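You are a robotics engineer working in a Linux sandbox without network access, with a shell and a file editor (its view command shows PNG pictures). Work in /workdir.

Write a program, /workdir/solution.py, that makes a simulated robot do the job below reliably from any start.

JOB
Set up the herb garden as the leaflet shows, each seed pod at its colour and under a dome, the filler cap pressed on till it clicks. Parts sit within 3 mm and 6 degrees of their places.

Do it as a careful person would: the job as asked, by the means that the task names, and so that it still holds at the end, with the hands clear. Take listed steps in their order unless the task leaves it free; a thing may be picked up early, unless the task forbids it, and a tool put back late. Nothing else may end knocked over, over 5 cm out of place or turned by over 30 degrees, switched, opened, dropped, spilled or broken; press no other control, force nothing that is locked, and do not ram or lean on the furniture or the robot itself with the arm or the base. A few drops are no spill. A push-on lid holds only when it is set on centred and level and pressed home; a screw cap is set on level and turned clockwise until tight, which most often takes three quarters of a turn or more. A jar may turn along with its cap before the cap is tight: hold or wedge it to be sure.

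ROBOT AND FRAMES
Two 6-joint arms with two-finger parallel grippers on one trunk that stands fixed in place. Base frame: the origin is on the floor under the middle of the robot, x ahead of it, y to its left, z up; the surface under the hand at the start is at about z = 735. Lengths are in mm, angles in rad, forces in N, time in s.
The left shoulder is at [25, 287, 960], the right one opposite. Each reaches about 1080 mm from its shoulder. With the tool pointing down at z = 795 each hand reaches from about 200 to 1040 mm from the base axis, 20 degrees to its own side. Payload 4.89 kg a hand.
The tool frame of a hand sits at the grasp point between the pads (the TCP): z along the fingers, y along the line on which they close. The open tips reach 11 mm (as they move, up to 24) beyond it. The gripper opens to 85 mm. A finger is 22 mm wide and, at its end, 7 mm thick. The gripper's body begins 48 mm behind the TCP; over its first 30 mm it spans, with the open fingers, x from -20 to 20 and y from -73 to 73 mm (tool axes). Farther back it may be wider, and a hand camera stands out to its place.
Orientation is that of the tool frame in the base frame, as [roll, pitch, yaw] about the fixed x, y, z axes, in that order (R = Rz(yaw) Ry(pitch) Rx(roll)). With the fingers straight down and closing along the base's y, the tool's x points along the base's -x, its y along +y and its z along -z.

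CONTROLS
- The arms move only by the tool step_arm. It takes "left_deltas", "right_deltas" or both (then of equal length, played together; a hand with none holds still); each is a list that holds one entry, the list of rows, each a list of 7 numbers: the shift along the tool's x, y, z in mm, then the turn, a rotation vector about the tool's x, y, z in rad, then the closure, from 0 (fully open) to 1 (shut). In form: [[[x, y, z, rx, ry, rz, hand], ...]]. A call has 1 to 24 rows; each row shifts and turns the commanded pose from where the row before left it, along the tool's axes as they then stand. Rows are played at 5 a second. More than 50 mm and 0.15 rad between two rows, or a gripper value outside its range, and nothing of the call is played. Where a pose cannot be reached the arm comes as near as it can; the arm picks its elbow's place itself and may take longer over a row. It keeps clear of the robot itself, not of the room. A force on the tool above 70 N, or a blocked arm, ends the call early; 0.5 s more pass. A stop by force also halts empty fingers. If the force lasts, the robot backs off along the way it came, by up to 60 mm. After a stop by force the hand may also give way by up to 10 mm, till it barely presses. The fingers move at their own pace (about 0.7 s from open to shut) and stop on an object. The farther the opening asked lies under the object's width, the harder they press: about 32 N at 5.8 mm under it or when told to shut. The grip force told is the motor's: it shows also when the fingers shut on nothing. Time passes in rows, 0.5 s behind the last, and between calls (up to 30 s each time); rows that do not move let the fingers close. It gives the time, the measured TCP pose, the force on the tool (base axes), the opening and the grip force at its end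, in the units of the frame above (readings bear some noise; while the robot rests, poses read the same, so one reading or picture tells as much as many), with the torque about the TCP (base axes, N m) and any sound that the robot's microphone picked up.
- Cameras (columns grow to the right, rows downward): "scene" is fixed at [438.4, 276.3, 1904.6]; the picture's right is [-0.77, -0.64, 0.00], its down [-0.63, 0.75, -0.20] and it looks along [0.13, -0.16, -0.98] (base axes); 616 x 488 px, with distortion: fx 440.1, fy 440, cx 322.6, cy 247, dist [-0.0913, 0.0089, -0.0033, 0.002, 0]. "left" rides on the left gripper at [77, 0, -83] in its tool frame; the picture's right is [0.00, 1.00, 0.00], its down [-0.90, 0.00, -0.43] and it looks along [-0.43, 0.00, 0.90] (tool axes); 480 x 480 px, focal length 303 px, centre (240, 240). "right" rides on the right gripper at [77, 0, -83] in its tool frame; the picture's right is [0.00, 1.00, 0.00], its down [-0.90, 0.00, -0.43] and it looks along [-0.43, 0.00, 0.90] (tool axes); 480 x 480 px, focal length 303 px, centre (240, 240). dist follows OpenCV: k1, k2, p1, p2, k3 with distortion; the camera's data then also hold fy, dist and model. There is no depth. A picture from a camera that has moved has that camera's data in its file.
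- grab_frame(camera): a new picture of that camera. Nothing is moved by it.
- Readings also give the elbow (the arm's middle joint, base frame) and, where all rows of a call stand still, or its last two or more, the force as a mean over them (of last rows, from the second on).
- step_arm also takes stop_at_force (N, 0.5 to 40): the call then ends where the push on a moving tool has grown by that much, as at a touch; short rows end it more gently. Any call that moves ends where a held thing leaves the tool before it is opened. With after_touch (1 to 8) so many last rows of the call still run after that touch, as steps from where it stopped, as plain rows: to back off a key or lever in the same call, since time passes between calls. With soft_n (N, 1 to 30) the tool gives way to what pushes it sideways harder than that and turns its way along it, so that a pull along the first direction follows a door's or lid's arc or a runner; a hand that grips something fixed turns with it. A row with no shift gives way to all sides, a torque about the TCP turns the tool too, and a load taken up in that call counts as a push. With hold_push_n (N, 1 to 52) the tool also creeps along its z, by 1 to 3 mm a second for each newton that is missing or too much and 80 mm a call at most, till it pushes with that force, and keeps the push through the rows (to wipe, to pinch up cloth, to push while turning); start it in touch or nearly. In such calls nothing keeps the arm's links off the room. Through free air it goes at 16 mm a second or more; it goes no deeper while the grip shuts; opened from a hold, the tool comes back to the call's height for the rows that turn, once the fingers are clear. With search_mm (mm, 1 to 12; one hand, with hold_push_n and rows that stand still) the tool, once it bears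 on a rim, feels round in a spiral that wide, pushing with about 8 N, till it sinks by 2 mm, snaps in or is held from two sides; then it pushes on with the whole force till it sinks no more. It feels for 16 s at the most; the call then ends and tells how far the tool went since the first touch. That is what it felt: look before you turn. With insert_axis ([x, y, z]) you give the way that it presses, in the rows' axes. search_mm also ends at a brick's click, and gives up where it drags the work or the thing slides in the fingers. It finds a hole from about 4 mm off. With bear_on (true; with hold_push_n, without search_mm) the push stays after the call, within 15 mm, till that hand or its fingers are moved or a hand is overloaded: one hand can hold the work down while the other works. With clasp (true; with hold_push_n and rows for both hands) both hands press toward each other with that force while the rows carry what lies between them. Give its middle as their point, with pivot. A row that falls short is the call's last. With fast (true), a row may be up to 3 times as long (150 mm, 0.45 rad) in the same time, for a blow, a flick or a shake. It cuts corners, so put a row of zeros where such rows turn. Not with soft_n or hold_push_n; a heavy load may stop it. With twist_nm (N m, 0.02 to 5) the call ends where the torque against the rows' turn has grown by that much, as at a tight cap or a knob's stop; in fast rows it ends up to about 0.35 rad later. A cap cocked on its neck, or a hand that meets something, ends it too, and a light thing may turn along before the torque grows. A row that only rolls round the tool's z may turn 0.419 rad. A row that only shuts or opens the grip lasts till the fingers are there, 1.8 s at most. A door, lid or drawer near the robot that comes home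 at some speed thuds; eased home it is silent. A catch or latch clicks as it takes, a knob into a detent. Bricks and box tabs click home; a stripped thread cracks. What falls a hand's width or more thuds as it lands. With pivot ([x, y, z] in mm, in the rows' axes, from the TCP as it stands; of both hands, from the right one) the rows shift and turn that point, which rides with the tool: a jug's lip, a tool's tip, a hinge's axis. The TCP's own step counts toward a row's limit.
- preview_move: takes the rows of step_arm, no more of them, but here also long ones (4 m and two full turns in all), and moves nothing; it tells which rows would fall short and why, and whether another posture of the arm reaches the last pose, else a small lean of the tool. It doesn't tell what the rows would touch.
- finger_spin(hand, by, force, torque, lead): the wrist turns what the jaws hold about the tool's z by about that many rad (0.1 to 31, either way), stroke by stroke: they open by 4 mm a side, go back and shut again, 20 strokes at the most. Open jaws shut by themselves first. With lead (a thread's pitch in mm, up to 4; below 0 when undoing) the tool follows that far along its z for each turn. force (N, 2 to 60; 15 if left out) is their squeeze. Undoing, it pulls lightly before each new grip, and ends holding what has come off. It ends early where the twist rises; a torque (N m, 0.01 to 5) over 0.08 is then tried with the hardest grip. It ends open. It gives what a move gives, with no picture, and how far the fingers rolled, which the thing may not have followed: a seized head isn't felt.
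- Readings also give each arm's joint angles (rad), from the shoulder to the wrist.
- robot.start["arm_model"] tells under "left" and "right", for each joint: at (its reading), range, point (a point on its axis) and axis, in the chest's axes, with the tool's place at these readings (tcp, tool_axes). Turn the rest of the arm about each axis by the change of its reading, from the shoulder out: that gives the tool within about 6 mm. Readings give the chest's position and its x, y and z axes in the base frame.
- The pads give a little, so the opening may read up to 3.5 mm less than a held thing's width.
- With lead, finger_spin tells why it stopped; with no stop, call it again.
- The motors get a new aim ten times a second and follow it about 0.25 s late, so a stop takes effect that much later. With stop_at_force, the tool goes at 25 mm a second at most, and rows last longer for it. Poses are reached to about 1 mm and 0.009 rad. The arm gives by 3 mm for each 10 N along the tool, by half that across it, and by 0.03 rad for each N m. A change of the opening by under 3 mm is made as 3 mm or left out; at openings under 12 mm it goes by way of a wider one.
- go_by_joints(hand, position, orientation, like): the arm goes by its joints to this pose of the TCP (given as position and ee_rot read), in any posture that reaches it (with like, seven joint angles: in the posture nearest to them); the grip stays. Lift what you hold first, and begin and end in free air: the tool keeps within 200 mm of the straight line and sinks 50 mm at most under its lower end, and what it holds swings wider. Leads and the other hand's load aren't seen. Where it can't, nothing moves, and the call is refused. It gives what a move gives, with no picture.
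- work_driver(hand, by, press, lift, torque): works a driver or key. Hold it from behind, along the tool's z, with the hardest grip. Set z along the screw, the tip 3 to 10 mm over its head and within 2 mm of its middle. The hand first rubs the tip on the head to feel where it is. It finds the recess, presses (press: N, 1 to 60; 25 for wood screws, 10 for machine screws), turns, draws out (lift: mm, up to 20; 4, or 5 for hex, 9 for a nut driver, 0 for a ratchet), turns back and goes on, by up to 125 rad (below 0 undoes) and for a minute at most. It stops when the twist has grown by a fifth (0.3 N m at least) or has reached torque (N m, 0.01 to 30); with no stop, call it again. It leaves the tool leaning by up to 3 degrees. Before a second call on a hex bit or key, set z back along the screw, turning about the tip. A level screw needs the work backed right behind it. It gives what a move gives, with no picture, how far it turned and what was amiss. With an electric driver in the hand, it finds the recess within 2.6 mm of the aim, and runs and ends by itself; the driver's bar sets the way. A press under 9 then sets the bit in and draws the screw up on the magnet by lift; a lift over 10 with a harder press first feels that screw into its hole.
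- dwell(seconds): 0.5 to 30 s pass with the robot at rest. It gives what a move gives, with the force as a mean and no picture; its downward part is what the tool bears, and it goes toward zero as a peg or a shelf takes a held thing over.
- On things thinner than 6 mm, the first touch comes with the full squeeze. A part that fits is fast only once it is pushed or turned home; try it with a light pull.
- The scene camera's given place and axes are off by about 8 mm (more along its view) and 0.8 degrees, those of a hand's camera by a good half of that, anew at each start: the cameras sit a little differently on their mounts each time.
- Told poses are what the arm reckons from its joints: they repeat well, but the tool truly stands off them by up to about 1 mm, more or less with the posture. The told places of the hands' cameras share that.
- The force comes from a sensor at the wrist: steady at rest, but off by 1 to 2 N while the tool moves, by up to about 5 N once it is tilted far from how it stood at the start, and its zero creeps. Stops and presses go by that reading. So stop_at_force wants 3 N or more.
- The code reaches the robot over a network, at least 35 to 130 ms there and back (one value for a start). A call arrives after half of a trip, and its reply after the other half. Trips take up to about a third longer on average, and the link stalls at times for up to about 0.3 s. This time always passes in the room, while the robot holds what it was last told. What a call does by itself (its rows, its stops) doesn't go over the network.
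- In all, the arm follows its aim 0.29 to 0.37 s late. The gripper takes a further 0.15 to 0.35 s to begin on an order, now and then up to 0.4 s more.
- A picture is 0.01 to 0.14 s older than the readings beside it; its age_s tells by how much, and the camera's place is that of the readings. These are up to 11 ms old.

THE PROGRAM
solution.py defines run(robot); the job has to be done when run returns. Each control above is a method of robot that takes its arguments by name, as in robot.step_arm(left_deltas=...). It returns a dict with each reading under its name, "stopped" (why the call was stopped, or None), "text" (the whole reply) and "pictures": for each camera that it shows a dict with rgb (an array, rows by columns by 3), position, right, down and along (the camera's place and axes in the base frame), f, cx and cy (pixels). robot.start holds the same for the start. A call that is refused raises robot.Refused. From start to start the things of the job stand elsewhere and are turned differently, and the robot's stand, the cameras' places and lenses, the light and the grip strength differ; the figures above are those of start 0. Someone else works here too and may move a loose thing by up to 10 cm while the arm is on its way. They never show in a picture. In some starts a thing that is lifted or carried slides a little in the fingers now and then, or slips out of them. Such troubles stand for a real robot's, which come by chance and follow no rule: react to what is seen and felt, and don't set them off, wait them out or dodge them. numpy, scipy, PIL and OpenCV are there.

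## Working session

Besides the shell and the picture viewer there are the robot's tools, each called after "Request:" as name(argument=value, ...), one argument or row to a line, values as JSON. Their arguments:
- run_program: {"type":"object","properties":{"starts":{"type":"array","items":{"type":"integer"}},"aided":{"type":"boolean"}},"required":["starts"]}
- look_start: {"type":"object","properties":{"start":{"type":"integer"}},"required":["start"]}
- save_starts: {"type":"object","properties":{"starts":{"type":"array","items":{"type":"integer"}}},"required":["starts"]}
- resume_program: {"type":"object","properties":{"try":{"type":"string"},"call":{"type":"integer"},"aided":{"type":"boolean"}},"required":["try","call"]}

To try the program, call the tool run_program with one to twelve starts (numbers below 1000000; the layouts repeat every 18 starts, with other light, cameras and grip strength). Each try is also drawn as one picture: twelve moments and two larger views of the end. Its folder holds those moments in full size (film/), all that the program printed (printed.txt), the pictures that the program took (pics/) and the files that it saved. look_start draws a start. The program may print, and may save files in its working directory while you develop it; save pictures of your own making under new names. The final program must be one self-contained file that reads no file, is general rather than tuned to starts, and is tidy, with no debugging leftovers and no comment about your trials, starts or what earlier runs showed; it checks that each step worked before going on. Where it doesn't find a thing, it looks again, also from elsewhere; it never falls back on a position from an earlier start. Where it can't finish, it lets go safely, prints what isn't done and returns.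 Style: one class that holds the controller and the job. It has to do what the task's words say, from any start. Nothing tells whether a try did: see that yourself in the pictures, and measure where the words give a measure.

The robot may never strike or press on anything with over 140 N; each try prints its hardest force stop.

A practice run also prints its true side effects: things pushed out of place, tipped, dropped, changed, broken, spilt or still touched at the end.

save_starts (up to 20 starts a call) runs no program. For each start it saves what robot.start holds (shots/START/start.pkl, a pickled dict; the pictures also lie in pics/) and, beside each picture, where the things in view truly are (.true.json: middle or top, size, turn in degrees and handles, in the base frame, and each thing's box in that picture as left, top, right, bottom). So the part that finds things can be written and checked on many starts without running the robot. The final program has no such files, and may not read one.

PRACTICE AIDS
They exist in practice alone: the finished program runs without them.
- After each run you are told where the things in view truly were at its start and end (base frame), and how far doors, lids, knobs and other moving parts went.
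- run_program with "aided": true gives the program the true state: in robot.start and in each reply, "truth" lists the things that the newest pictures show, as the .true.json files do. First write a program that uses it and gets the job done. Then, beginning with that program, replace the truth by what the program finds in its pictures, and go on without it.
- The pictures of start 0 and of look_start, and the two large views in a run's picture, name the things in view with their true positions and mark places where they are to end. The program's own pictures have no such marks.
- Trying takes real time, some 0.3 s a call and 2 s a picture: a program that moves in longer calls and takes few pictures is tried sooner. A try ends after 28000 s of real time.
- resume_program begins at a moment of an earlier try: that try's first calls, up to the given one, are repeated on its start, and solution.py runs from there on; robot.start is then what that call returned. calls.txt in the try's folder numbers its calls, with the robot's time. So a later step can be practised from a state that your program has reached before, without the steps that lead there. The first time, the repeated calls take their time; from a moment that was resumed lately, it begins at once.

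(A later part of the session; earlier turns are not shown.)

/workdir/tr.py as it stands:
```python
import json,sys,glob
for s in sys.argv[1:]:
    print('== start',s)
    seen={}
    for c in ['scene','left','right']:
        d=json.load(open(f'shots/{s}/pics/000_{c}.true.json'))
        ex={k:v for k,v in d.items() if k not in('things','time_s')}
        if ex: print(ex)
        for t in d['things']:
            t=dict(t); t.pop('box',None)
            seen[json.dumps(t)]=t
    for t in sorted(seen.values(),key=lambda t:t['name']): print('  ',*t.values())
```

View /tmp/m0.png

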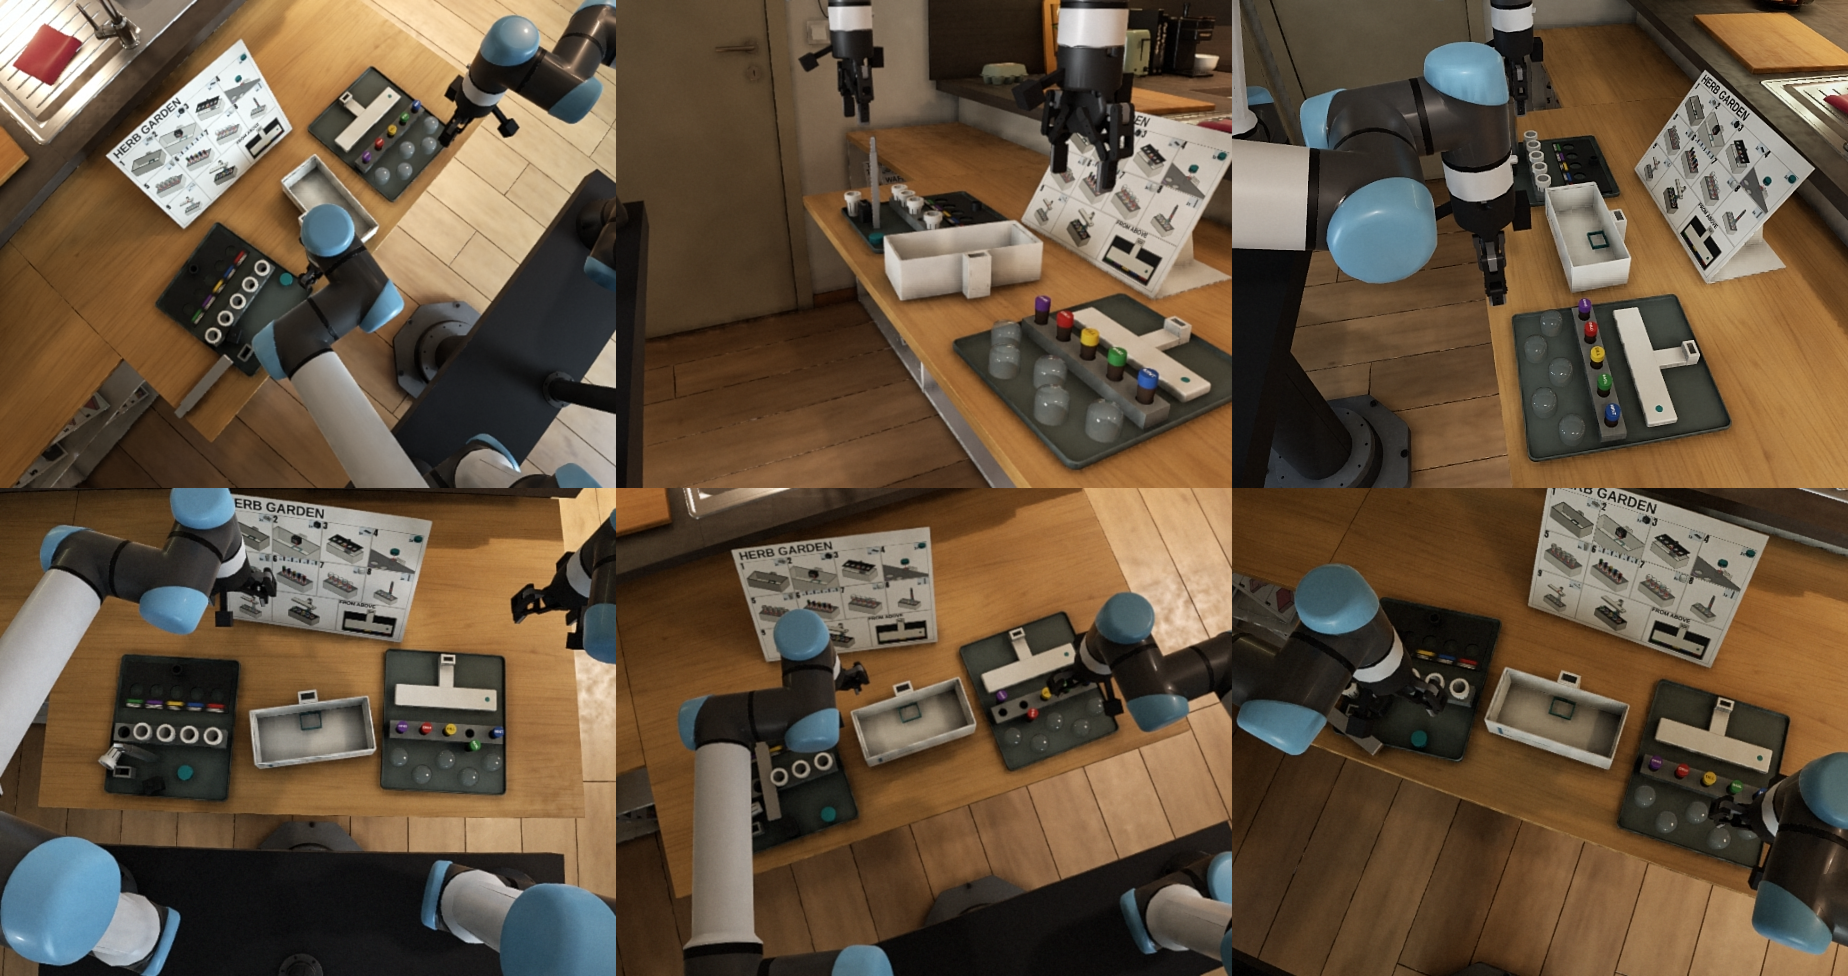

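View /tmp/m1.png

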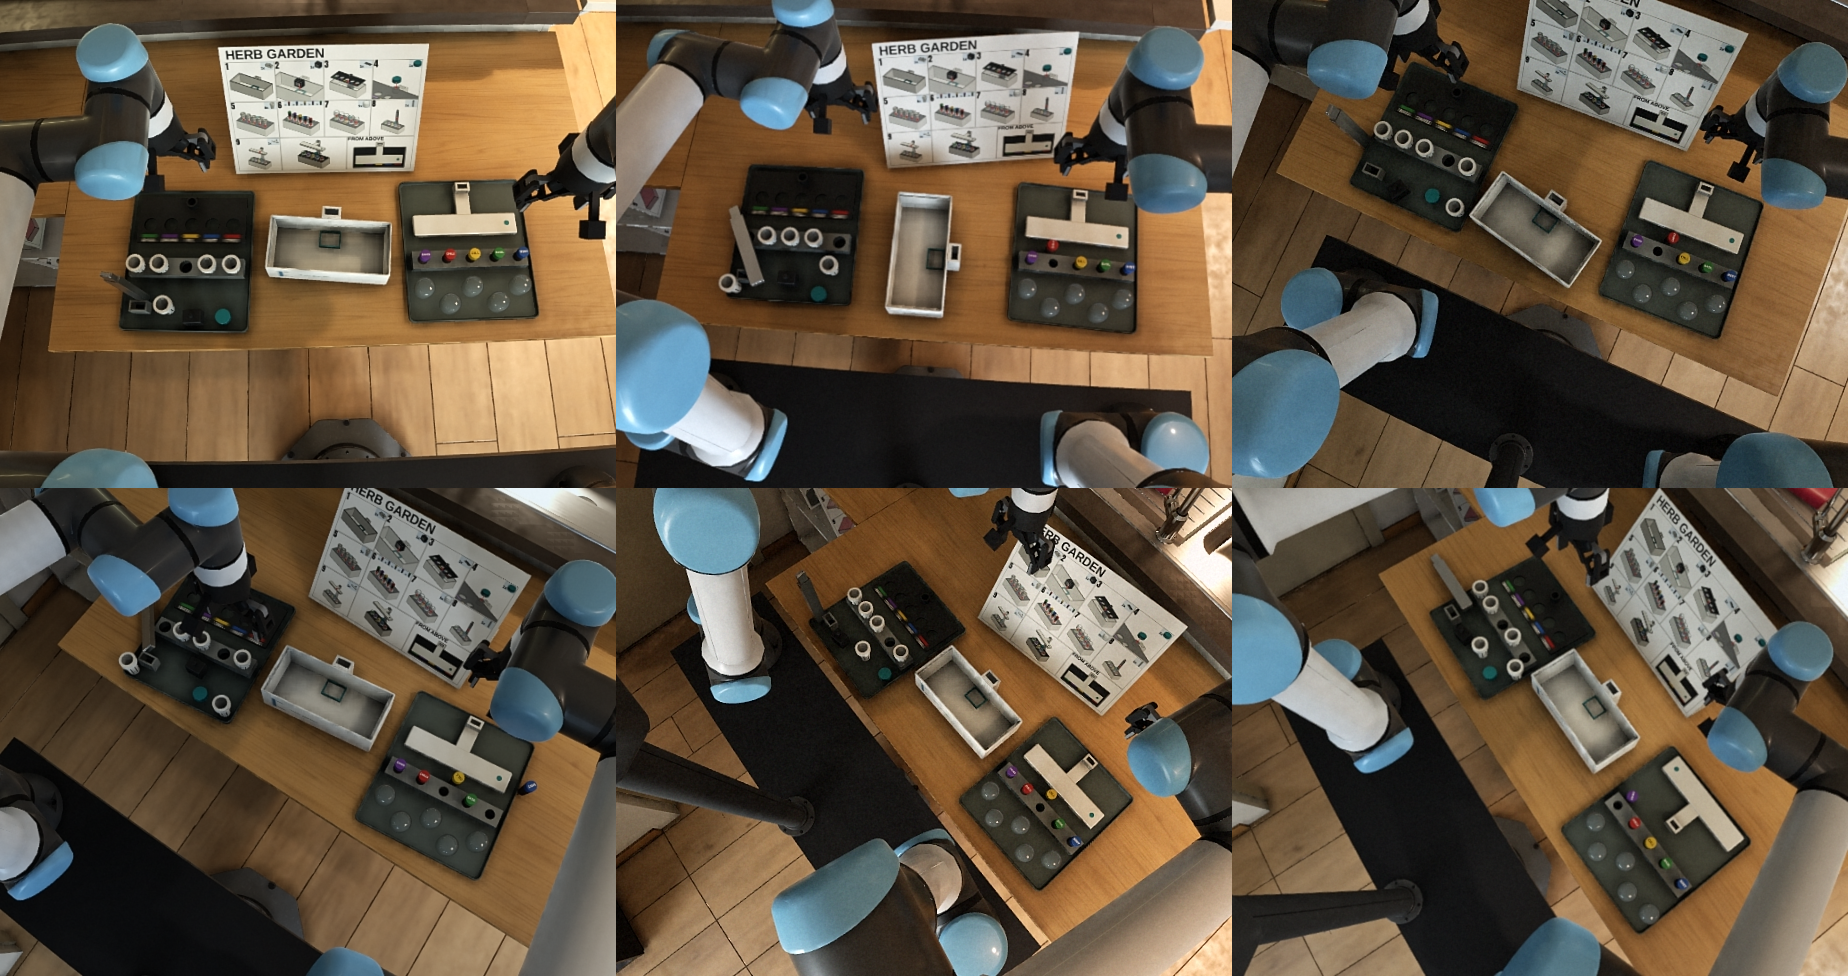

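View /tmp/m2.png

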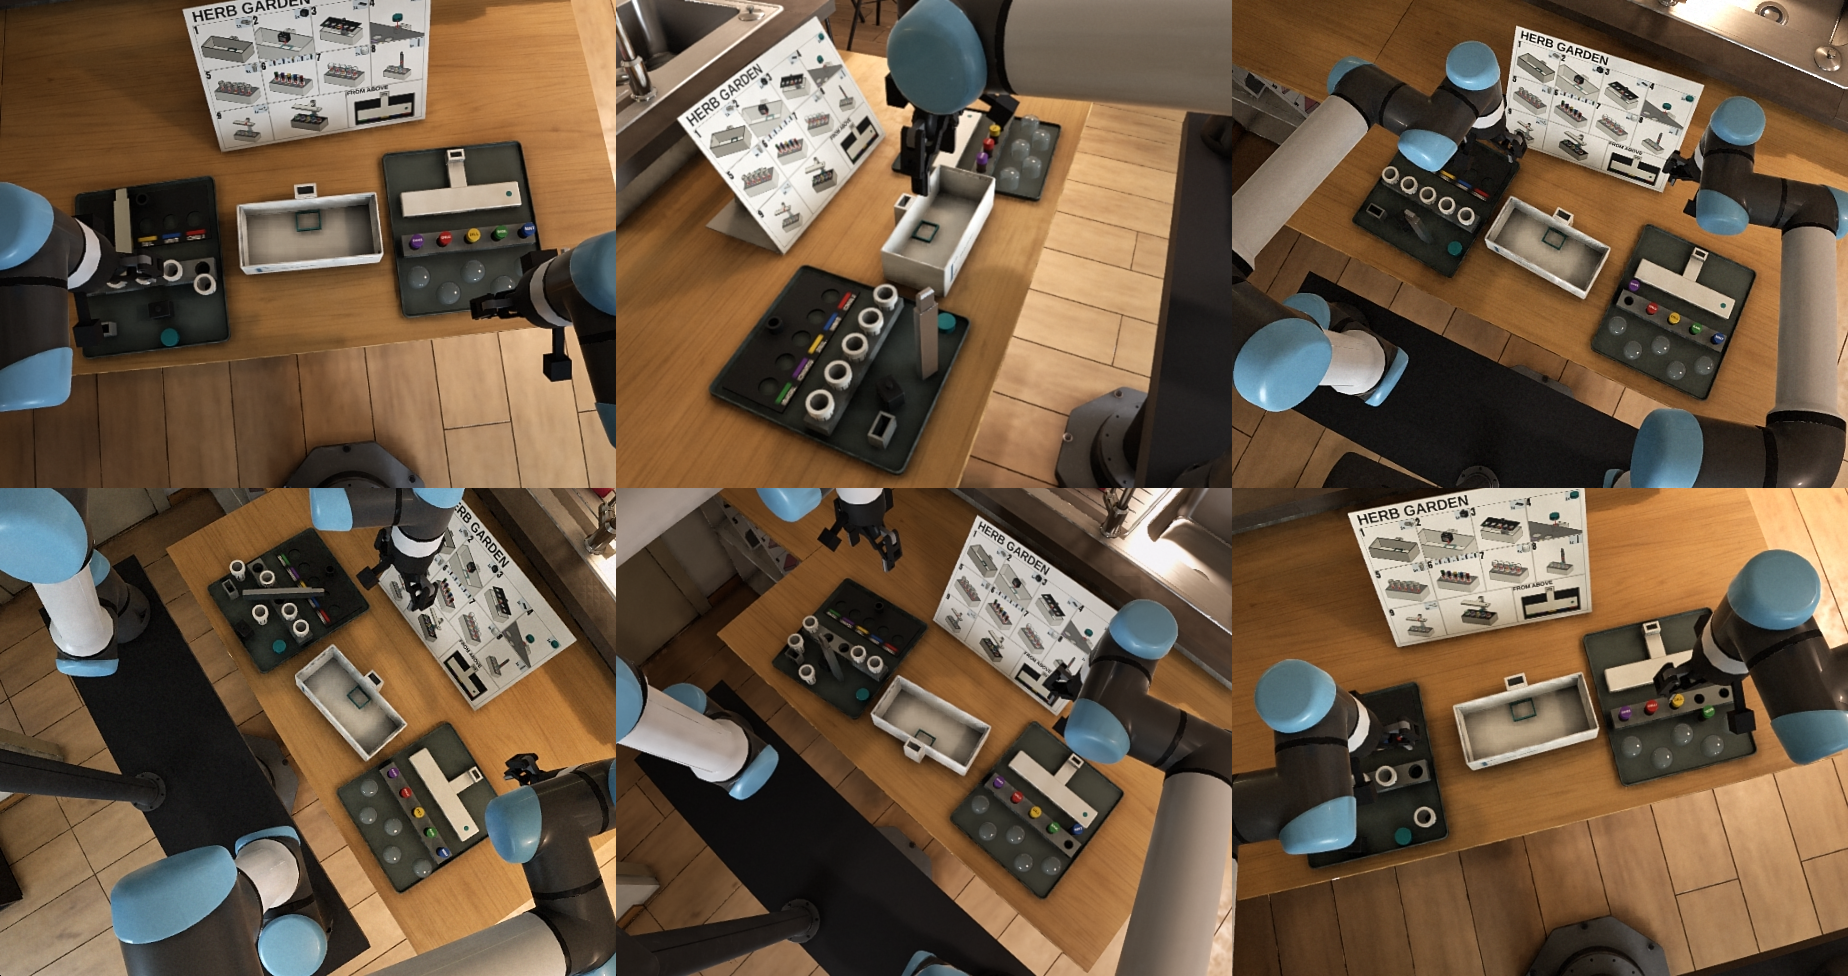

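```bash
cd /workdir; python3 tr.py 6 7 8 9 10 11 12 13 14 15 16 17 | grep -v "dome" | awk '{gsub(/\.0/,""); print}' | sed 's/\[23, 23, 60\]//; s/\[38, 36, 52\]//; s/seed pod//; s/\[739, 799\]//; s/\[739, 791\]//' | tr -s ' ' | tr '\n' ';' | sed 's/==/\n/g'
```

```text
 start 6; basil [570, -318, 769] -90 0 ; chives [570, -159, 769] -90 0 ; dill [570, -265, 769] -90 0 ; herb garden tank [608, 44, 773] [260, 147, 76] -96 0 [735, 811]; mint [570, -370, 769] -90 0 ; net pot [572, 466, 765] -92 0 ; net pot [570, 413, 765] -92 0 ; net pot [480, 399, 765] -75 0 ; net pot [567, 308, 765] -92 0 ; net pot [565, 255, 765] -92 0 ; planting deck [686, 357, 751] [250, 110, 24] -92 0 [739, 763]; water pump [457, 339, 761] [40, 30, 44] 91 0 [739, 783];
 start 7; basil [420, -381, 769] -93 0 ; chives [428, -223, 769] -93 0 ; dill [422, -329, 769] -93 0 ; herb garden tank [422, 5, 773] [260, 147, 76] 179 0 [735, 811]; mint [417, -434, 769] -93 0 ; net pot [327, 431, 765] 95 0 ; net pot [440, 362, 765] -89 0 ; net pot [442, 309, 765] -90 0 ; net pot [442, 256, 765] -90 0 ; net pot [383, 214, 765] 86 0 ; planting deck [559, 310, 751] [250, 110, 24] -90 0 [739, 763]; water pump [352, 308, 761] [40, 30, 44] -90 0 [739, 783];
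 start 8; basil [432, -221, 769] -87 0 ; chives [423, -63, 769] -87 0 ; dill [429, -168, 769] -87 0 ; herb garden tank [371, 142, 773] [260, 147, 76] -102 0 [735, 811]; mint [434, -274, 769] -87 0 ; net pot [425, 551, 765] -90 0 ; net pot [425, 498, 765] -90 0 ; net pot [425, 445, 765] -90 0 ; net pot [332, 325, 765] 18 0 ; net pot [425, 339, 765] -90 0 ; planting deck [542, 445, 751] [250, 110, 24] -90 0 [739, 763]; water pump [318, 467, 761] [40, 30, 44] 149 0 [739, 783];
 start 9; basil [573, -322, 769] -85 0 ; chives [559, -164, 769] -85 0 ; dill [599, -278, 769] 70 0 ; herb garden tank [622, 46, 773] [260, 147, 76] -84 0 [735, 811]; mint [665, -415, 765] 142 0 [735, 795]; net pot [439, 464, 765] -48 0 ; net pot [565, 408, 765] -84 0 ; net pot [571, 356, 765] -84 0 ; net pot [470, 226, 765] 21 0 ; net pot [583, 251, 765] -84 0 ; planting deck [687, 369, 751] [250, 110, 24] -84 0 [739, 763]; water pump [517, 337, 761] [40, 30, 44] -87 0 [739, 783];
 start 10; basil [370, -383, 769] -88 0 ; chives [365, -224, 769] -88 0 ; dill [401, -322, 769] -83 0 ; herb garden tank [411, -22, 773] [260, 147, 76] -89 0 [735, 811]; mint [372, -435, 769] -88 0 ; net pot [354, 392, 765] -91 0 ; net pot [353, 339, 765] -91 0 ; net pot [351, 286, 765] -91 0 ; net pot [279, 249, 765] -80 0 ; net pot [349, 180, 765] -91 0 ; planting deck [468, 283, 751] [250, 110, 24] -91 0 [739, 763]; water pump [255, 325, 761] [40, 30, 44] -79 0 [739, 783];
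 start 11; basil [414, -238, 769] -87 0 ; chives [438, -83, 769] -142 0 ; dill [412, -186, 769] -87 0 ; herb garden tank [480, 140, 773] [260, 147, 76] -90 0 [735, 811]; mint [417, -291, 769] -87 0 ; net pot [433, 545, 765] -91 0 ; net pot [432, 493, 765] -91 0 ; net pot [352, 411, 765] 113 0 ; net pot [429, 387, 765] -91 0 ; net pot [391, 314, 765] 79 0 ; planting deck [548, 437, 751] [250, 110, 24] -91 0 [739, 763]; water pump [336, 472, 761] [40, 30, 44] -80 0 [739, 783];
 start 12; basil [670, -318, 769] -90 0 ; chives [670, -159, 769] -90 0 ; dill [670, -265, 769] -90 0 ; herb garden tank [722, 37, 773] [260, 147, 76] -91 0 [735, 811]; mint [670, -371, 769] -90 0 ; net pot [659, 457, 765] -88 0 ; net pot [660, 404, 765] -88 0 ; net pot [662, 350, 765] -89 2 [739, 792]; net pot [664, 298, 765] -88 0 ; net pot [631, 238, 765] 176 0 ; planting deck [779, 355, 751] [250, 110, 24] -88 0 [739, 763]; water pump [596, 329, 761] [40, 30, 44] -86 0 [739, 783];
 start 13; basil [570, -324, 769] -87 0 ; chives [562, -166, 769] -87 0 ; dill [567, -271, 769] -87 0 ; herb garden tank [589, 36, 773] [260, 147, 76] -92 0 [735, 811]; mint [572, -377, 769] -87 0 ; net pot [604, 443, 765] -91 0 ; net pot [602, 390, 765] -91 0 ; net pot [601, 337, 765] -91 0 ; net pot [600, 285, 765] -91 0 ; net pot [599, 232, 765] -91 0 ; planting deck [718, 335, 751] [250, 110, 24] -91 0 [739, 763]; water pump [527, 377, 761] [40, 30, 44] -36 0 [739, 783];
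 start 14; basil [415, -286, 769] -90 0 ; chives [446, -123, 769] -83 0 ; dill [415, -233, 769] -90 0 ; herb garden tank [461, 91, 773] [260, 147, 76] -94 0 [735, 811]; mint [414, -338, 769] -90 0 ; net pot [449, 503, 765] -94 0 ; net pot [445, 450, 765] -94 0 ; net pot [441, 397, 765] -94 0 ; net pot [437, 345, 765] -94 0 ; net pot [433, 292, 765] -94 0 ; planting deck [558, 389, 751] [250, 110, 24] -94 0 [739, 763]; water pump [367, 429, 761] [40, 30, 44] -116 0 [739, 783];
 start 15; basil [413, -418, 769] -91 0 ; chives [415, -260, 769] -91 0 ; dill [414, -366, 769] -91 0 ; herb garden tank [435, -63, 773] [260, 147, 76] -81 0 [735, 811]; mint [413, -471, 769] -91 0 ; net pot [369, 380, 765] -168 0 ; net pot [419, 314, 765] -89 0 ; net pot [357, 243, 765] 4 0 ; net pot [420, 208, 765] -89 0 ; net pot [421, 155, 765] -89 0 ; planting deck [536, 263, 751] [250, 110, 24] -89 0 [739, 763]; water pump [303, 237, 761] [40, 30, 44] -77 0 [739, 783];
 start 16; basil [428, -277, 769] -90 0 ; chives [427, -119, 769] -90 0 ; dill [428, -224, 769] -90 0 ; herb garden tank [415, 91, 773] [260, 147, 76] 101 0 [735, 811]; mint [460, -319, 769] -36 0 ; net pot [424, 513, 765] -82 0 ; net pot [322, 414, 765] 138 0 ; net pot [362, 503, 765] 134 0 ; net pot [446, 356, 765] -82 0 ; net pot [453, 304, 765] -82 0 ; planting deck [554, 425, 751] [250, 110, 24] -82 0 [739, 763]; water pump [383, 414, 761] [40, 30, 44] 13 0 [739, 783];
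 start 17; basil [633, -324, 769] 102 0 ; chives [669, -167, 769] -90 0 ; dill [669, -272, 769] -90 0 ; herb garden tank [715, 25, 773] [260, 147, 76] -88 0 [735, 811]; mint [758, -424, 765] 81 0 [735, 795]; net pot [656, 471, 765] -90 0 ; net pot [657, 418, 765] -90 0 ; net pot [657, 365, 765] -90 0 ; net pot [657, 313, 765] -90 0 ; net pot [563, 254, 765] -74 0 ; planting deck [774, 366, 751] [250, 110, 24] -90 0 [739, 763]; water pump [546, 406, 761] [40, 30, 44] 77 0 [739, 783];
```

```bash
cd /workdir; python3 - <<'E'
import pickle
for s in range(18):
    d=pickle.load(open(f'shots/{s}/start.pkl','rb'))
    p=d['pictures']
    print(s,d['left_position'],d['left_ee_rot'],d['right_position'],d['right_ee_rot'],d['chest position'],p['scene']['position'],p['scene']['f'],p['left']['f'],p['right']['f'],p['left'].get('dist'))
E
mkdir -p dev; cat > dev/base.py <<'E'
import numpy as np, pickle, cv2
from scipy.spatial.transform import Rotation as Rot
def down(yaw):
    # fingers down; yaw = direction in which the camera looks (horizontal)
    c,s=np.cos(yaw),np.sin(yaw)
    return np.array([[-c,-s,0],[-s,c,0],[0,0,-1.]])
class B:
    def __init__(s,robot):
        s.r=robot; s.st=robot.start; s.grip={'left':0,'right':0}; s.n=0; s.pics={}
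    def pose(s,h):
        return np.array(s.st[h+'_position']),Rot.from_euler('xyz',s.st[h+'_ee_rot']).as_matrix()
    def move(s,h,p,R=None,g=None,step=45,**kw):
        p0,R0=s.pose(h); p=np.array(p,float)
        if R is None:R=R0
        if g is not None: s.grip[h]=g
        rv=Rot.from_matrix(R0.T@R).as_rotvec()
        n=int(max(1,np.ceil(np.linalg.norm(p-p0)/step),np.ceil(np.linalg.norm(rv)/.14)))
        rows=[];Rc=R0
        for i in range(n):
            rows.append([*(Rc.T@((p-p0)/n)),*(rv/n),s.grip[h]]); Rc=Rc@Rot.from_rotvec(rv/n).as_matrix()
        rows=[[float(x) for x in r] for r in rows]
        for i in range(0,n,24):
            s.st=s.r.step_arm(**{h+'_deltas':[rows[i:i+24]]},**kw)
            if s.st['stopped']: print('stopped',s.st['stopped']);break
        return s.st
    def snap(s,h,name):
        o=s.r.grab_frame(camera=h); s.pics[name]=dict(o['pictures'][h],tcp=s.pose(h) if h!='scene' else None,truth=o.get('truth')); pickle.dump(s.pics,open('pics.pkl','wb')); return o
E
cat dev/base.py > solution.py; cat >> solution.py <<'E'
def run(robot):
    b=B(robot)
    print(robot.start.get('truth'))
    b.move('left',[500,400,1100])
    # leaflet about x=900,y=50
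    R=down(0)@Rot.from_rotvec([0,-0.45,0]).as_matrix()
    print(R)
    o=b.move('right',[700,30,1020],R); print(o['text']); print(o.keys(), o['pictures'].keys())
    o=b.snap('right','l0'); print(o['text']); print(o.keys())
    for i,(x,y,z) in enumerate([(830,150,980),(830,50,980),(830,-50,980),(790,-50,900),(790,50,900),(790,150,900)]):
        b.move('right',[x,y,z],R); b.snap('right','l%d'%(i+1))
E
```

```text
0 [538.6, 154.2, 1012.4] [3.142, 0.0, -3.14] [509.1, -235.3, 1064.6] [-3.141, 0.002, -3.141] [-0.1, 0.0, 960.0] [ 438.4  276.3 1904.6] 440.1 303.2 303.2 None
1 [576.3, 200.8, 1008.5] [3.142, -0.002, 3.141] [711.3, -294.6, 1005.8] [3.141, 0.0, -3.141] [-0.0, 0.1, 959.8] [ 267.3 -849.8 1199.2] 582.6 303.2 303.2 None
2 [659.3, 243.7, 1015.7] [3.141, 0.002, -3.141] [560.4, -208.2, 997.0] [3.142, 0.0, -3.141] [0.2, -0.0, 959.9] [ 563.4 -647.9 1458.2] 472.5 303.2 303.2 None
3 [615.9, 123.8, 1019.6] [3.138, 0.0, 3.141] [574.5, -408.4, 1070.6] [-3.142, 0.0, -3.142] [0.2, 0.1, 960.1] [ 233.5  -35.8 1835.4] 490.2 303.2 303.2 None
4 [619.4, 179.4, 1059.4] [3.14, -0.002, 3.142] [494.7, -263.8, 1074.3] [-3.142, 0.0, 3.142] [0.0, -0.1, 960.1] [ 217.7  108.5 2151.4] 622.8 303.2 303.2 None
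5 [655.5, 221.0, 1069.3] [-3.141, 0.0, -3.141] [642.8, -318.5, 1028.5] [-3.141, 0.0, -3.14] [-0.0, -0.1, 959.8] [ 444.5  -93.9 1837. ] 566.2 303.2 303.2 None
6 [659.5, 299.2, 1061.8] [3.141, 0.002, 3.142] [557.1, -297.4, 1098.1] [-3.142, -0.002, -3.14] [0.1, 0.1, 959.9] [ 272.9   59.1 1797.4] 498.4 303.2 303.2 None
7 [605.8, 169.6, 1027.7] [-3.142, 0.0, -3.141] [490.7, -270.1, 1096.9] [3.141, 0.0, 3.141] [-0.1, 0.0, 960.0] [ 131.1  -40.1 1823.2] 500.6 303.2 303.2 None
8 [493.2, 381.2, 1091.0] [-3.141, 0.0, -3.141] [605.9, -136.2, 1000.3] [3.14, 0.001, 3.138] [0.1, -0.1, 960.0] [ 223.3   45.4 1830.3] 494.9 303.2 303.2 None
9 [530.8, 179.4, 1086.6] [3.14, 0.0, 3.142] [644.4, -245.9, 1096.3] [-3.142, 0.0, -3.141] [-0.1, 0.0, 959.8] [ 229.7 -177.3 1845.1] 542.5 303.2 303.2 None
10 [601.1, 95.3, 1046.7] [-3.141, 0.0, 3.142] [490.7, -359.4, 1083.1] [3.142, 0.0, -3.14] [0.0, -0.0, 959.9] [  97.6 -261.9 1772.8] 431.7 303.2 303.2 None
11 [535.1, 295.7, 1098.4] [-3.14, 0.0, 3.141] [606.9, -77.9, 1017.9] [-3.141, 0.0, 3.141] [-0.0, 0.2, 959.9] [ 192.9 -130.2 1844.3] 490.3 303.2 303.2 None
12 [603.4, 296.4, 1078.9] [-3.141, 0.0, -3.142] [510.0, -231.3, 1058.3] [3.142, 0.0, -3.141] [0.1, 0.0, 960.0] [ 458.9   35.6 1815.8] 566.1 303.2 303.2 None
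13 [519.8, 210.6, 1059.3] [3.142, 0.0, 3.142] [530.1, -267.4, 1080.5] [-3.141, 0.0, 3.141] [0.0, -0.1, 960.0] [ 319.1  708.  1481.9] 545.9 303.2 303.2 None
14 [507.3, 236.4, 1068.4] [3.142, 0.0, 3.14] [601.2, -149.9, 1050.9] [3.141, 0.0, 3.142] [0.1, 0.0, 959.9] [ 107.4  -84.6 2141.5] 622.8 303.2 303.2 None
15 [560.2, 19.9, 1070.4] [3.14, 0.0, -3.14] [526.3, -411.5, 1079.4] [-3.141, 0.0, -3.142] [0.0, 0.2, 959.9] [ 226.3 -246.5 1808.8] 447.9 303.2 303.2 None
16 [522.7, 332.2, 1104.8] [3.141, 0.0, -3.141] [540.4, -149.6, 1057.5] [3.141, -0.002, 3.138] [0.0, 0.0, 960.1] [ 148.8 -140.5 1785.7] 447.1 303.2 303.2 None
17 [646.3, 251.3, 1031.8] [3.141, 0.0, 3.142] [612.2, -223.2, 1103.8] [3.142, 0.0, 3.141] [-0.1, -0.1, 960.2] [ 429.1   28.7 1839.7] 562.5 303.2 303.2 None
```

Request:
look_start(
  start=13,
)

```text
time: 0.0
left_position: [519.8, 210.6, 1059.3]
left_ee_rot: [3.142, 0.0, 3.142]
left_contact_force: [0.0, 0.0, 0.0]
left_moment: [0.0, 0.0, 0.0]
left_grip_width: 85.1
left_grasp_force: 0.1
left_joint angles: [0.159, 0.01, 0.0, 1.775, 1.785, 1.571, 0.159]
left_elbow: [63.0, 412.2, 1385.2]
right_position: [530.1, -267.4, 1080.5]
right_ee_rot: [-3.141, 0.0, 3.141]
right_contact_force: [0.0, 0.0, 0.0]
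right_moment: [0.0, 0.0, 0.0]
right_grip_width: 85.1
right_grasp_force: 0.0
right_joint angles: [0.038, -0.028, 0.0, 1.758, 1.73, 1.571, 0.04]
right_elbow: [47.9, -413.0, 1385.1]
chest position: [0.0, -0.1, 960.0]
chest axes: [[1.0, 0.0, 0.0], [0.0, 1.0, 0.0], [0.0, 0.0, 1.0]]
pictures: runs/002_start13/pics/000_scene.png, runs/002_start13/pics/000_right.png, runs/002_start13/pics/000_left.png
```

View /workdir/runs/002_start13/pics/000_scene.png

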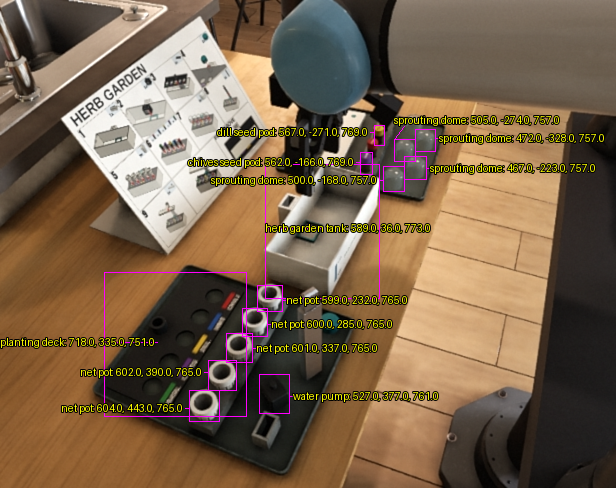

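Request:
run_program(
  starts=[0],
  aided=true,
)

```text
start 0: the program ran to its end; ended at 15 s after 15 calls; force stops 0; side effects: none; picture: runs/003_start0/film.png
truly, at the start (base frame, mm): herb garden tank middle [660.0, 19.0, 773.0], turned -10.0 degrees; water pump middle [624.0, 420.0, 761.0], turned 112.0 degrees; planting deck middle [787.0, 361.0, 751.0], turned -84.0 degrees; net pot middle [660.0, 455.0, 765.0], turned -84.0 degrees; basil seed pod middle [663.0, -324.0, 769.0], turned -92.0 degrees; sprouting dome middle [608.0, -163.0, 757.0], turned -92.0 degrees; net pot middle [666.0, 402.0, 765.0], turned -84.0 degrees; chives seed pod middle [670.0, -166.0, 769.0], turned -92.0 degrees; sprouting dome middle [570.0, -215.0, 757.0], turned -92.0 degrees; net pot middle [671.0, 350.0, 765.0], turned -84.0 degrees; dill seed pod middle [665.0, -272.0, 769.0], turned -92.0 degrees; sprouting dome middle [603.0, -269.0, 757.0], turned -92.0 degrees; net pot middle [676.0, 297.0, 765.0], turned -84.0 degrees; mint seed pod middle [661.0, -377.0, 769.0], turned -92.0 degrees; sprouting dome middle [565.0, -320.0, 757.0], turned -92.0 degrees; net pot middle [681.0, 244.0, 765.0], turned -84.0 degrees
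truly, at the end (base frame, mm): herb garden tank middle [660.0, 19.0, 773.0], turned -10.0 degrees; water pump middle [624.0, 420.0, 761.0], turned 112.0 degrees; planting deck middle [787.0, 361.0, 751.0], turned -84.0 degrees; net pot middle [660.0, 455.0, 765.0], turned -84.0 degrees; basil seed pod middle [663.0, -324.0, 769.0], turned -92.0 degrees; sprouting dome middle [608.0, -163.0, 757.0], turned -92.0 degrees; net pot middle [666.0, 402.0, 765.0], turned -84.0 degrees; sprouting dome middle [570.0, -215.0, 757.0], turned -92.0 degrees; net pot middle [671.0, 350.0, 765.0], turned -84.0 degrees; dill seed pod middle [665.0, -272.0, 769.0], turned -92.0 degrees; net pot middle [676.0, 297.0, 765.0], turned -84.0 degrees; mint seed pod middle [661.0, -377.0, 769.0], turned -92.0 degrees; net pot middle [681.0, 244.0, 765.0], turned -84.0 degrees; sprouting dome middle [599.0, -374.0, 757.0], turned -92.0 degrees; lamp post middle [599.0, 575.0, 747.0], turned 179.0 degrees; grow lamp hood middle [784.0, -277.0, 753.0], turned -92.0 degrees
ntre': [570.0, -215.0, 757.0], 'size': [46.0, 46.0, 36.0], 'yaw': -92.0, 'tilt': 0, 'foot_top_z': [739.0, 775.0]}, {'name': 'net pot', 'centre': [671.0, 350.0, 765.0], 'size': [38.0, 36.0, 52.0], 'yaw': -84.0, 'tilt': 0, 'foot_top_z': [739.0, 791.0]}, {'name': 'dill seed pod', 'centre': [665.0, -272.0, 769.0], 'size': [23.0, 23.0, 60.0], 'yaw': -92.0, 'tilt': 0, 'foot_top_z': [739.0, 799.0]}, {'name': 'sprouting dome', 'centre': [603.0, -269.0, 757.0], 'size': [46.0, 46.0, 36.0], 'yaw': -92.0, 'tilt': 0, 'foot_top_z': [739.0, 775.0]}, {'name': 'net pot', 'centre': [676.0, 297.0, 765.0], 'size': [38.0, 36.0, 52.0], 'yaw': -84.0, 'tilt': 0, 'foot_top_z': [739.0, 791.0]}, {'name': 'mint seed pod', 'centre': [661.0, -377.0, 769.0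], 'size': [23.0, 23.0, 60.0], 'yaw': -92.0, 'tilt': 0, 'foot_top_z': [739.0, 799.0]}, {'name': 'sprouting dome', 'centre': [565.0, -320.0, 757.0], 'size': [46.0, 46.0, 36.0], 'yaw': -92.0, 'tilt': 0, 'foot_top_z': [739.0, 775.0]}, {'name': 'net pot', 'centre': [681.0, 244.0, 765.0], 'size': [38.0, 36.0, 52.0], 'yaw': -84.0, 'tilt': 0, 'foot_top_z': [739.0, 791.0]}]
[[-0.9004471   0.          0.43496553]
 [ 0.          1.          0.        ]
 [-0.43496553  0.         -0.9004471 ]]
time: 5.0
left_position: [499.6, 400.3, 1099.7]
left_ee_rot: [-3.141, 0.0, -3.14]
left_contact_force: [-0.3, -0.3, -0.4]
left_moment: [0.06, -0.06, -0.01]
left_grip_width: 85.3
left_grasp_force: 0.1
left_joint angles: [-0.265, -0.168, 0.0, 1.834, 1.667, 1.571, -0.264]
left_elbow: [-7.2, 394.9, 1378.9]
right_position: [700.5, 29.6, 1020.1]
right_ee_rot: [3.138, 0.447, 3.14]
right_contact_force: [0.8, -0.4, 0.8]
right_moment: [0.03, 0.09, 0.02]
right_grip_width: 85.3
right_grasp_force: 0.0
right_joint angles: [0.504, 0.55, 0.0, 1.34, 2.286, 1.778, 0.464]
right_elbow: [250.8, -307.0, 1323.0]
right joints allow a turn about the tool's z of: [2.443, -3.491]
chest position: [-0.1, 0.0, 960.0]
chest axes: [[1.0, 0.0, 0.0], [0.0, 1.0, 0.0], [0.0, 0.0, 1.0]]
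dict_keys(['stopped', 'text', 'time', 'left_position', 'left_ee_rot', 'left_contact_force', 'left_moment', 'left_grip_width', 'left_grasp_force', 'left_joint angles', 'left_elbow', 'right_position', 'right_ee_rot', 'right_contact_force', 'right_moment', 'right_grip_width', 'right_grasp_force', 'right_joint angles', 'right_elbow', "right joints allow a turn about the tool's z of", 'chest position', 'chest axes', 'truth', 'pictures']) dict_keys([])
taken
dict_keys(['stopped', 'text', 'taken', 'truth', 'pictures'])
```

```bash
cd /workdir; ls runs/003_start0 runs/003_start0/*; cat > dev/mont.py <<'E'
import sys,pickle,numpy as np,cv2
from PIL import Image
def mont(ims,cols,scale=1,out='/tmp/m.png',labels=None):
    ims=[cv2.resize(np.ascontiguousarray(i),None,fx=scale,fy=scale,interpolation=cv2.INTER_CUBIC if scale>=1 else cv2.INTER_AREA) for i in ims]
    h=max(i.shape[0] for i in ims);w=max(i.shape[1] for i in ims)
    rows=-(-len(ims)//cols); M=np.zeros((rows*h,cols*w,3),np.uint8)
    for k,i in enumerate(ims):
        if i.ndim==2: i=np.dstack([i]*3)
        if labels: cv2.putText(i,str(labels[k]),(4,14),0,.5,(255,255,0),1)
        M[k//cols*h:k//cols*h+i.shape[0],k%cols*w:k%cols*w+i.shape[1]]=i
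    Image.fromarray(M).save(out)
if __name__=='__main__':
    P=pickle.load(open(sys.argv[1]+'/pics.pkl','rb'))
    ks=sys.argv[4:] or list(P)
    mont([P[k]['rgb'][::-1,::-1] for k in ks],int(sys.argv[2]),float(sys.argv[3]),labels=ks)
E
python3 dev/mont.py runs/003_start0 3 1.3 l0 l1 l2 l3 l4 l6
```

```text
runs/003_start0/calls.txt
runs/003_start0/film.png
runs/003_start0/pics.pkl
runs/003_start0/printed.txt
runs/003_start0/solution.py

runs/003_start0:
calls.txt
film
film.png
pics
pics.pkl
printed.txt
solution.py

runs/003_start0/film:
00_0s.png
01_0s.png
02_5s.png
03_5s.png
04_5s.png
05_5s.png
06_11s.png
07_11s.png
08_11s.png
09_11s.png
10_15s.png
11_15s.png

runs/003_start0/pics:
000_left.json
000_left.png
000_right.json
000_right.png
000_scene.json
000_scene.png
003_right.json
003_right.png
006_right.json
006_right.png
008_right.json
008_right.png
011_right.json
011_right.png
013_right.json
013_right.png
015_right.json
015_right.png
017_right.json
017_right.png
```

View /tmp/m.png

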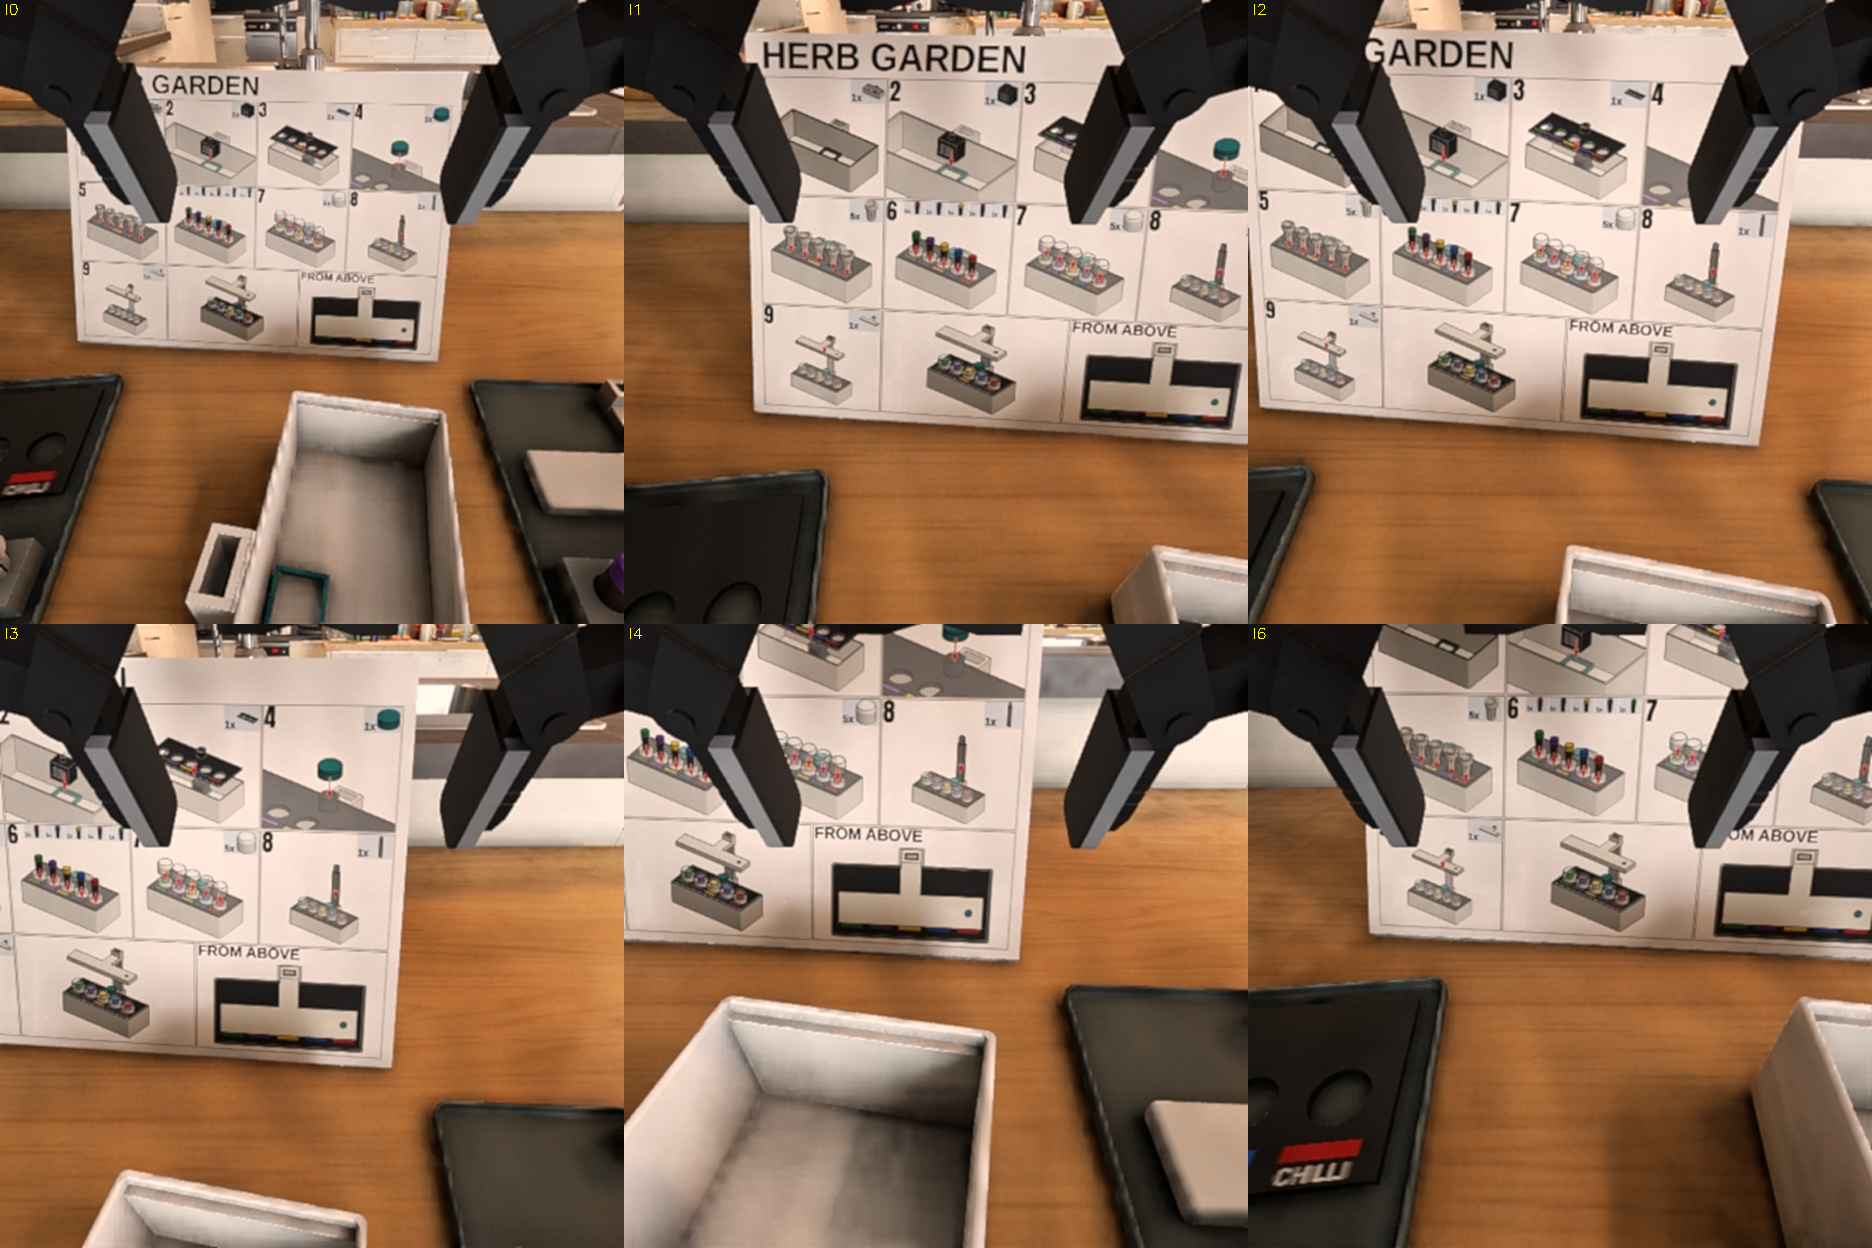

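```bash
cd /workdir; cat > dev/geo.py <<'E'
import numpy as np,pickle,cv2
def ray(c,u,v):
    d=c['along']+(u-c['cx'])/c['f']*np.array(c['right'])+(v-c['cy'])/c['f']*np.array(c['down']); return d/np.linalg.norm(d)
def onz(c,u,v,z):
    d=ray(c,u,v);p=np.array(c['position']);return p+d*(z-p[2])/d[2]
def tri(obs):
    A=np.zeros((3,3));b=np.zeros(3)
    for c,u,v in obs:
        d=ray(c,u,v);M=np.eye(3)-np.outer(d,d);A+=M;b+=M@c['position']
    return np.linalg.solve(A,b)
def proj(c,P):
    d=np.asarray(P,float)-c['position'];z=d@c['along'];x=d@c['right']/z;y=d@c['down']/z
    if c.get('dist') is not None:
        k1,k2,p1,p2,k3=c['dist'];r=x*x+y*y;k=1+r*(k1+r*(k2+r*k3))
        x,y=x*k+2*p1*x*y+p2*(r+2*x*x),y*k+p1*(r+2*y*y)+2*p2*x*y
    return np.stack([c['cx']+c['f']*x,c['cy']+c.get('fy',c['f'])*y],-1)
def plane(c,o,ex,ey,xr,yr,res):
    X,Y=np.meshgrid(np.arange(xr[0],xr[1],res),np.arange(yr[1],yr[0],-res))
    uv=proj(c,np.array(o)+X[...,None]*np.array(ex)+Y[...,None]*np.array(ey)).astype(np.float32)-.5
    return cv2.remap(c['rgb'],uv[...,0],uv[...,1],cv2.INTER_CUBIC)
def gam(i,g=.55): return (255*(i/255.)**g).astype(np.uint8)
E
cd dev; python3 - <<'E'
from geo import *
P=pickle.load(open('../runs/003_start0/pics.pkl','rb'))
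f=lambda k,u,v:(P[k],480-u/1.3,480-v/1.3)
print(tri([f('l2',510,444),f('l3',392,443),f('l0',438,360)]))
print(tri([f('l1',130,412),f('l0',77,341)]))
print('3',tri([f('l1',434,95),f('l2',271,90),f('l0',263,111)]))
print('pump',tri([f('l1',327,147),f('l2',195,142),f('l0',210,146),f('l3',63,144)]))
E
```

```text
[ 907.17912852 -112.31264257  739.15012271]
[934.08158059 306.31732597 744.69983573]
3 [997.50938399  75.61578841 976.14189502]
pump [1036.55589594  139.26307809  934.38234257]
```

```bash
cd /workdir; cat >> dev/base.py <<'E'
    def view(s,h,tgt,dist,yaw,tilt,name,row=190):
        R=down(np.radians(yaw))@Rot.from_rotvec([0,-np.radians(tilt),0]).as_matrix()
        a=np.radians(25.5)+np.arctan((row-240)/303)
        d=R@np.array([-np.sin(a),0,np.cos(a)])
        p=np.array(tgt)-d*dist-R@np.array([77,0,-83])
        s.move(h,p,R); s.move(h,p,R); o=s.snap(h,name); print(name,p.round(),s.st[h+'_position'],[(t['name'],t['centre'],t['size'],t['yaw'],t['tilt']) for t in o.get('truth',[]) if t['name'].split()[-1] not in('pot','dome','pod')])
E
cat dev/base.py > solution.py; cat >> solution.py <<'E'
def run(robot):
    b=B(robot)
    b.move('left',[500,400,1100])
    b.view('right',[1025,140,935],150,0,30,'leaf2',row=260)
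    b.view('right',[1020,35,935],150,0,30,'leaf3',row=260)
    b.view('right',[975,-60,850],160,0,30,'leaf8',row=260)
    b.view('right',[945,150,780],160,0,25,'leaf10',row=260)
    b.move('right',[700,0,950],down(0))
    b.view('right',[660,19,780],260,-10,-15,'tank0')
    b.view('right',[668,60,780],190,80,0,'tank1')
    b.view('right',[668,60,780],190,-10,-10,'tank2')
    b.view('right',[668,60,780],190,-100,-10,'tank3')
    b.view('right',[668,30,780],250,80,30,'tank4')
    b.view('right',[784,-277,753],230,0,-15,'hood0')
    b.view('right',[830,-277,753],160,90,15,'hood1')
    b.view('right',[830,-277,753],160,0,-10,'hood2')
    b.view('right',[800,-277,753],200,-90,35,'hood3')
    b.view('right',[665,-272,780],160,0,25,'pod0')
    b.view('right',[665,-272,780],160,0,-10,'pod1')
    b.view('right',[590,-272,760],170,0,-10,'dome0')
    b.view('right',[570,-215,760],170,0,45,'dome1')
    b.move('right',[500,-300,1000],down(0))
    b.view('left',[787,361,745],220,6,-15,'deck0')
    b.view('left',[810,361,745],160,90,15,'deck1')
    b.view('left',[810,361,745],190,-84,35,'deck2')
    b.view('left',[671,350,780],160,6,-10,'pot0')
    b.view('left',[671,297,770],180,6,40,'pot1')
    b.view('left',[624,420,770],160,22,-10,'pump0')
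    b.view('left',[624,420,770],170,22,30,'pump1')
    b.view('left',[624,420,770],170,112,30,'pump2')
    b.view('left',[624,420,770],170,0,0,'pump3')
    b.view('left',[624,420,770],170,-68,30,'pump4')
    b.view('left',[590,235,750],160,0,0,'cap0')
    b.view('left',[590,235,750],170,0,45,'cap1')
    b.move('left',[500,400,900])
    b.view('left',[599,575,747],220,0,-15,'post0')
    b.view('left',[599,575,747],220,0,40,'post1')
E
```

```text
(no output)
```

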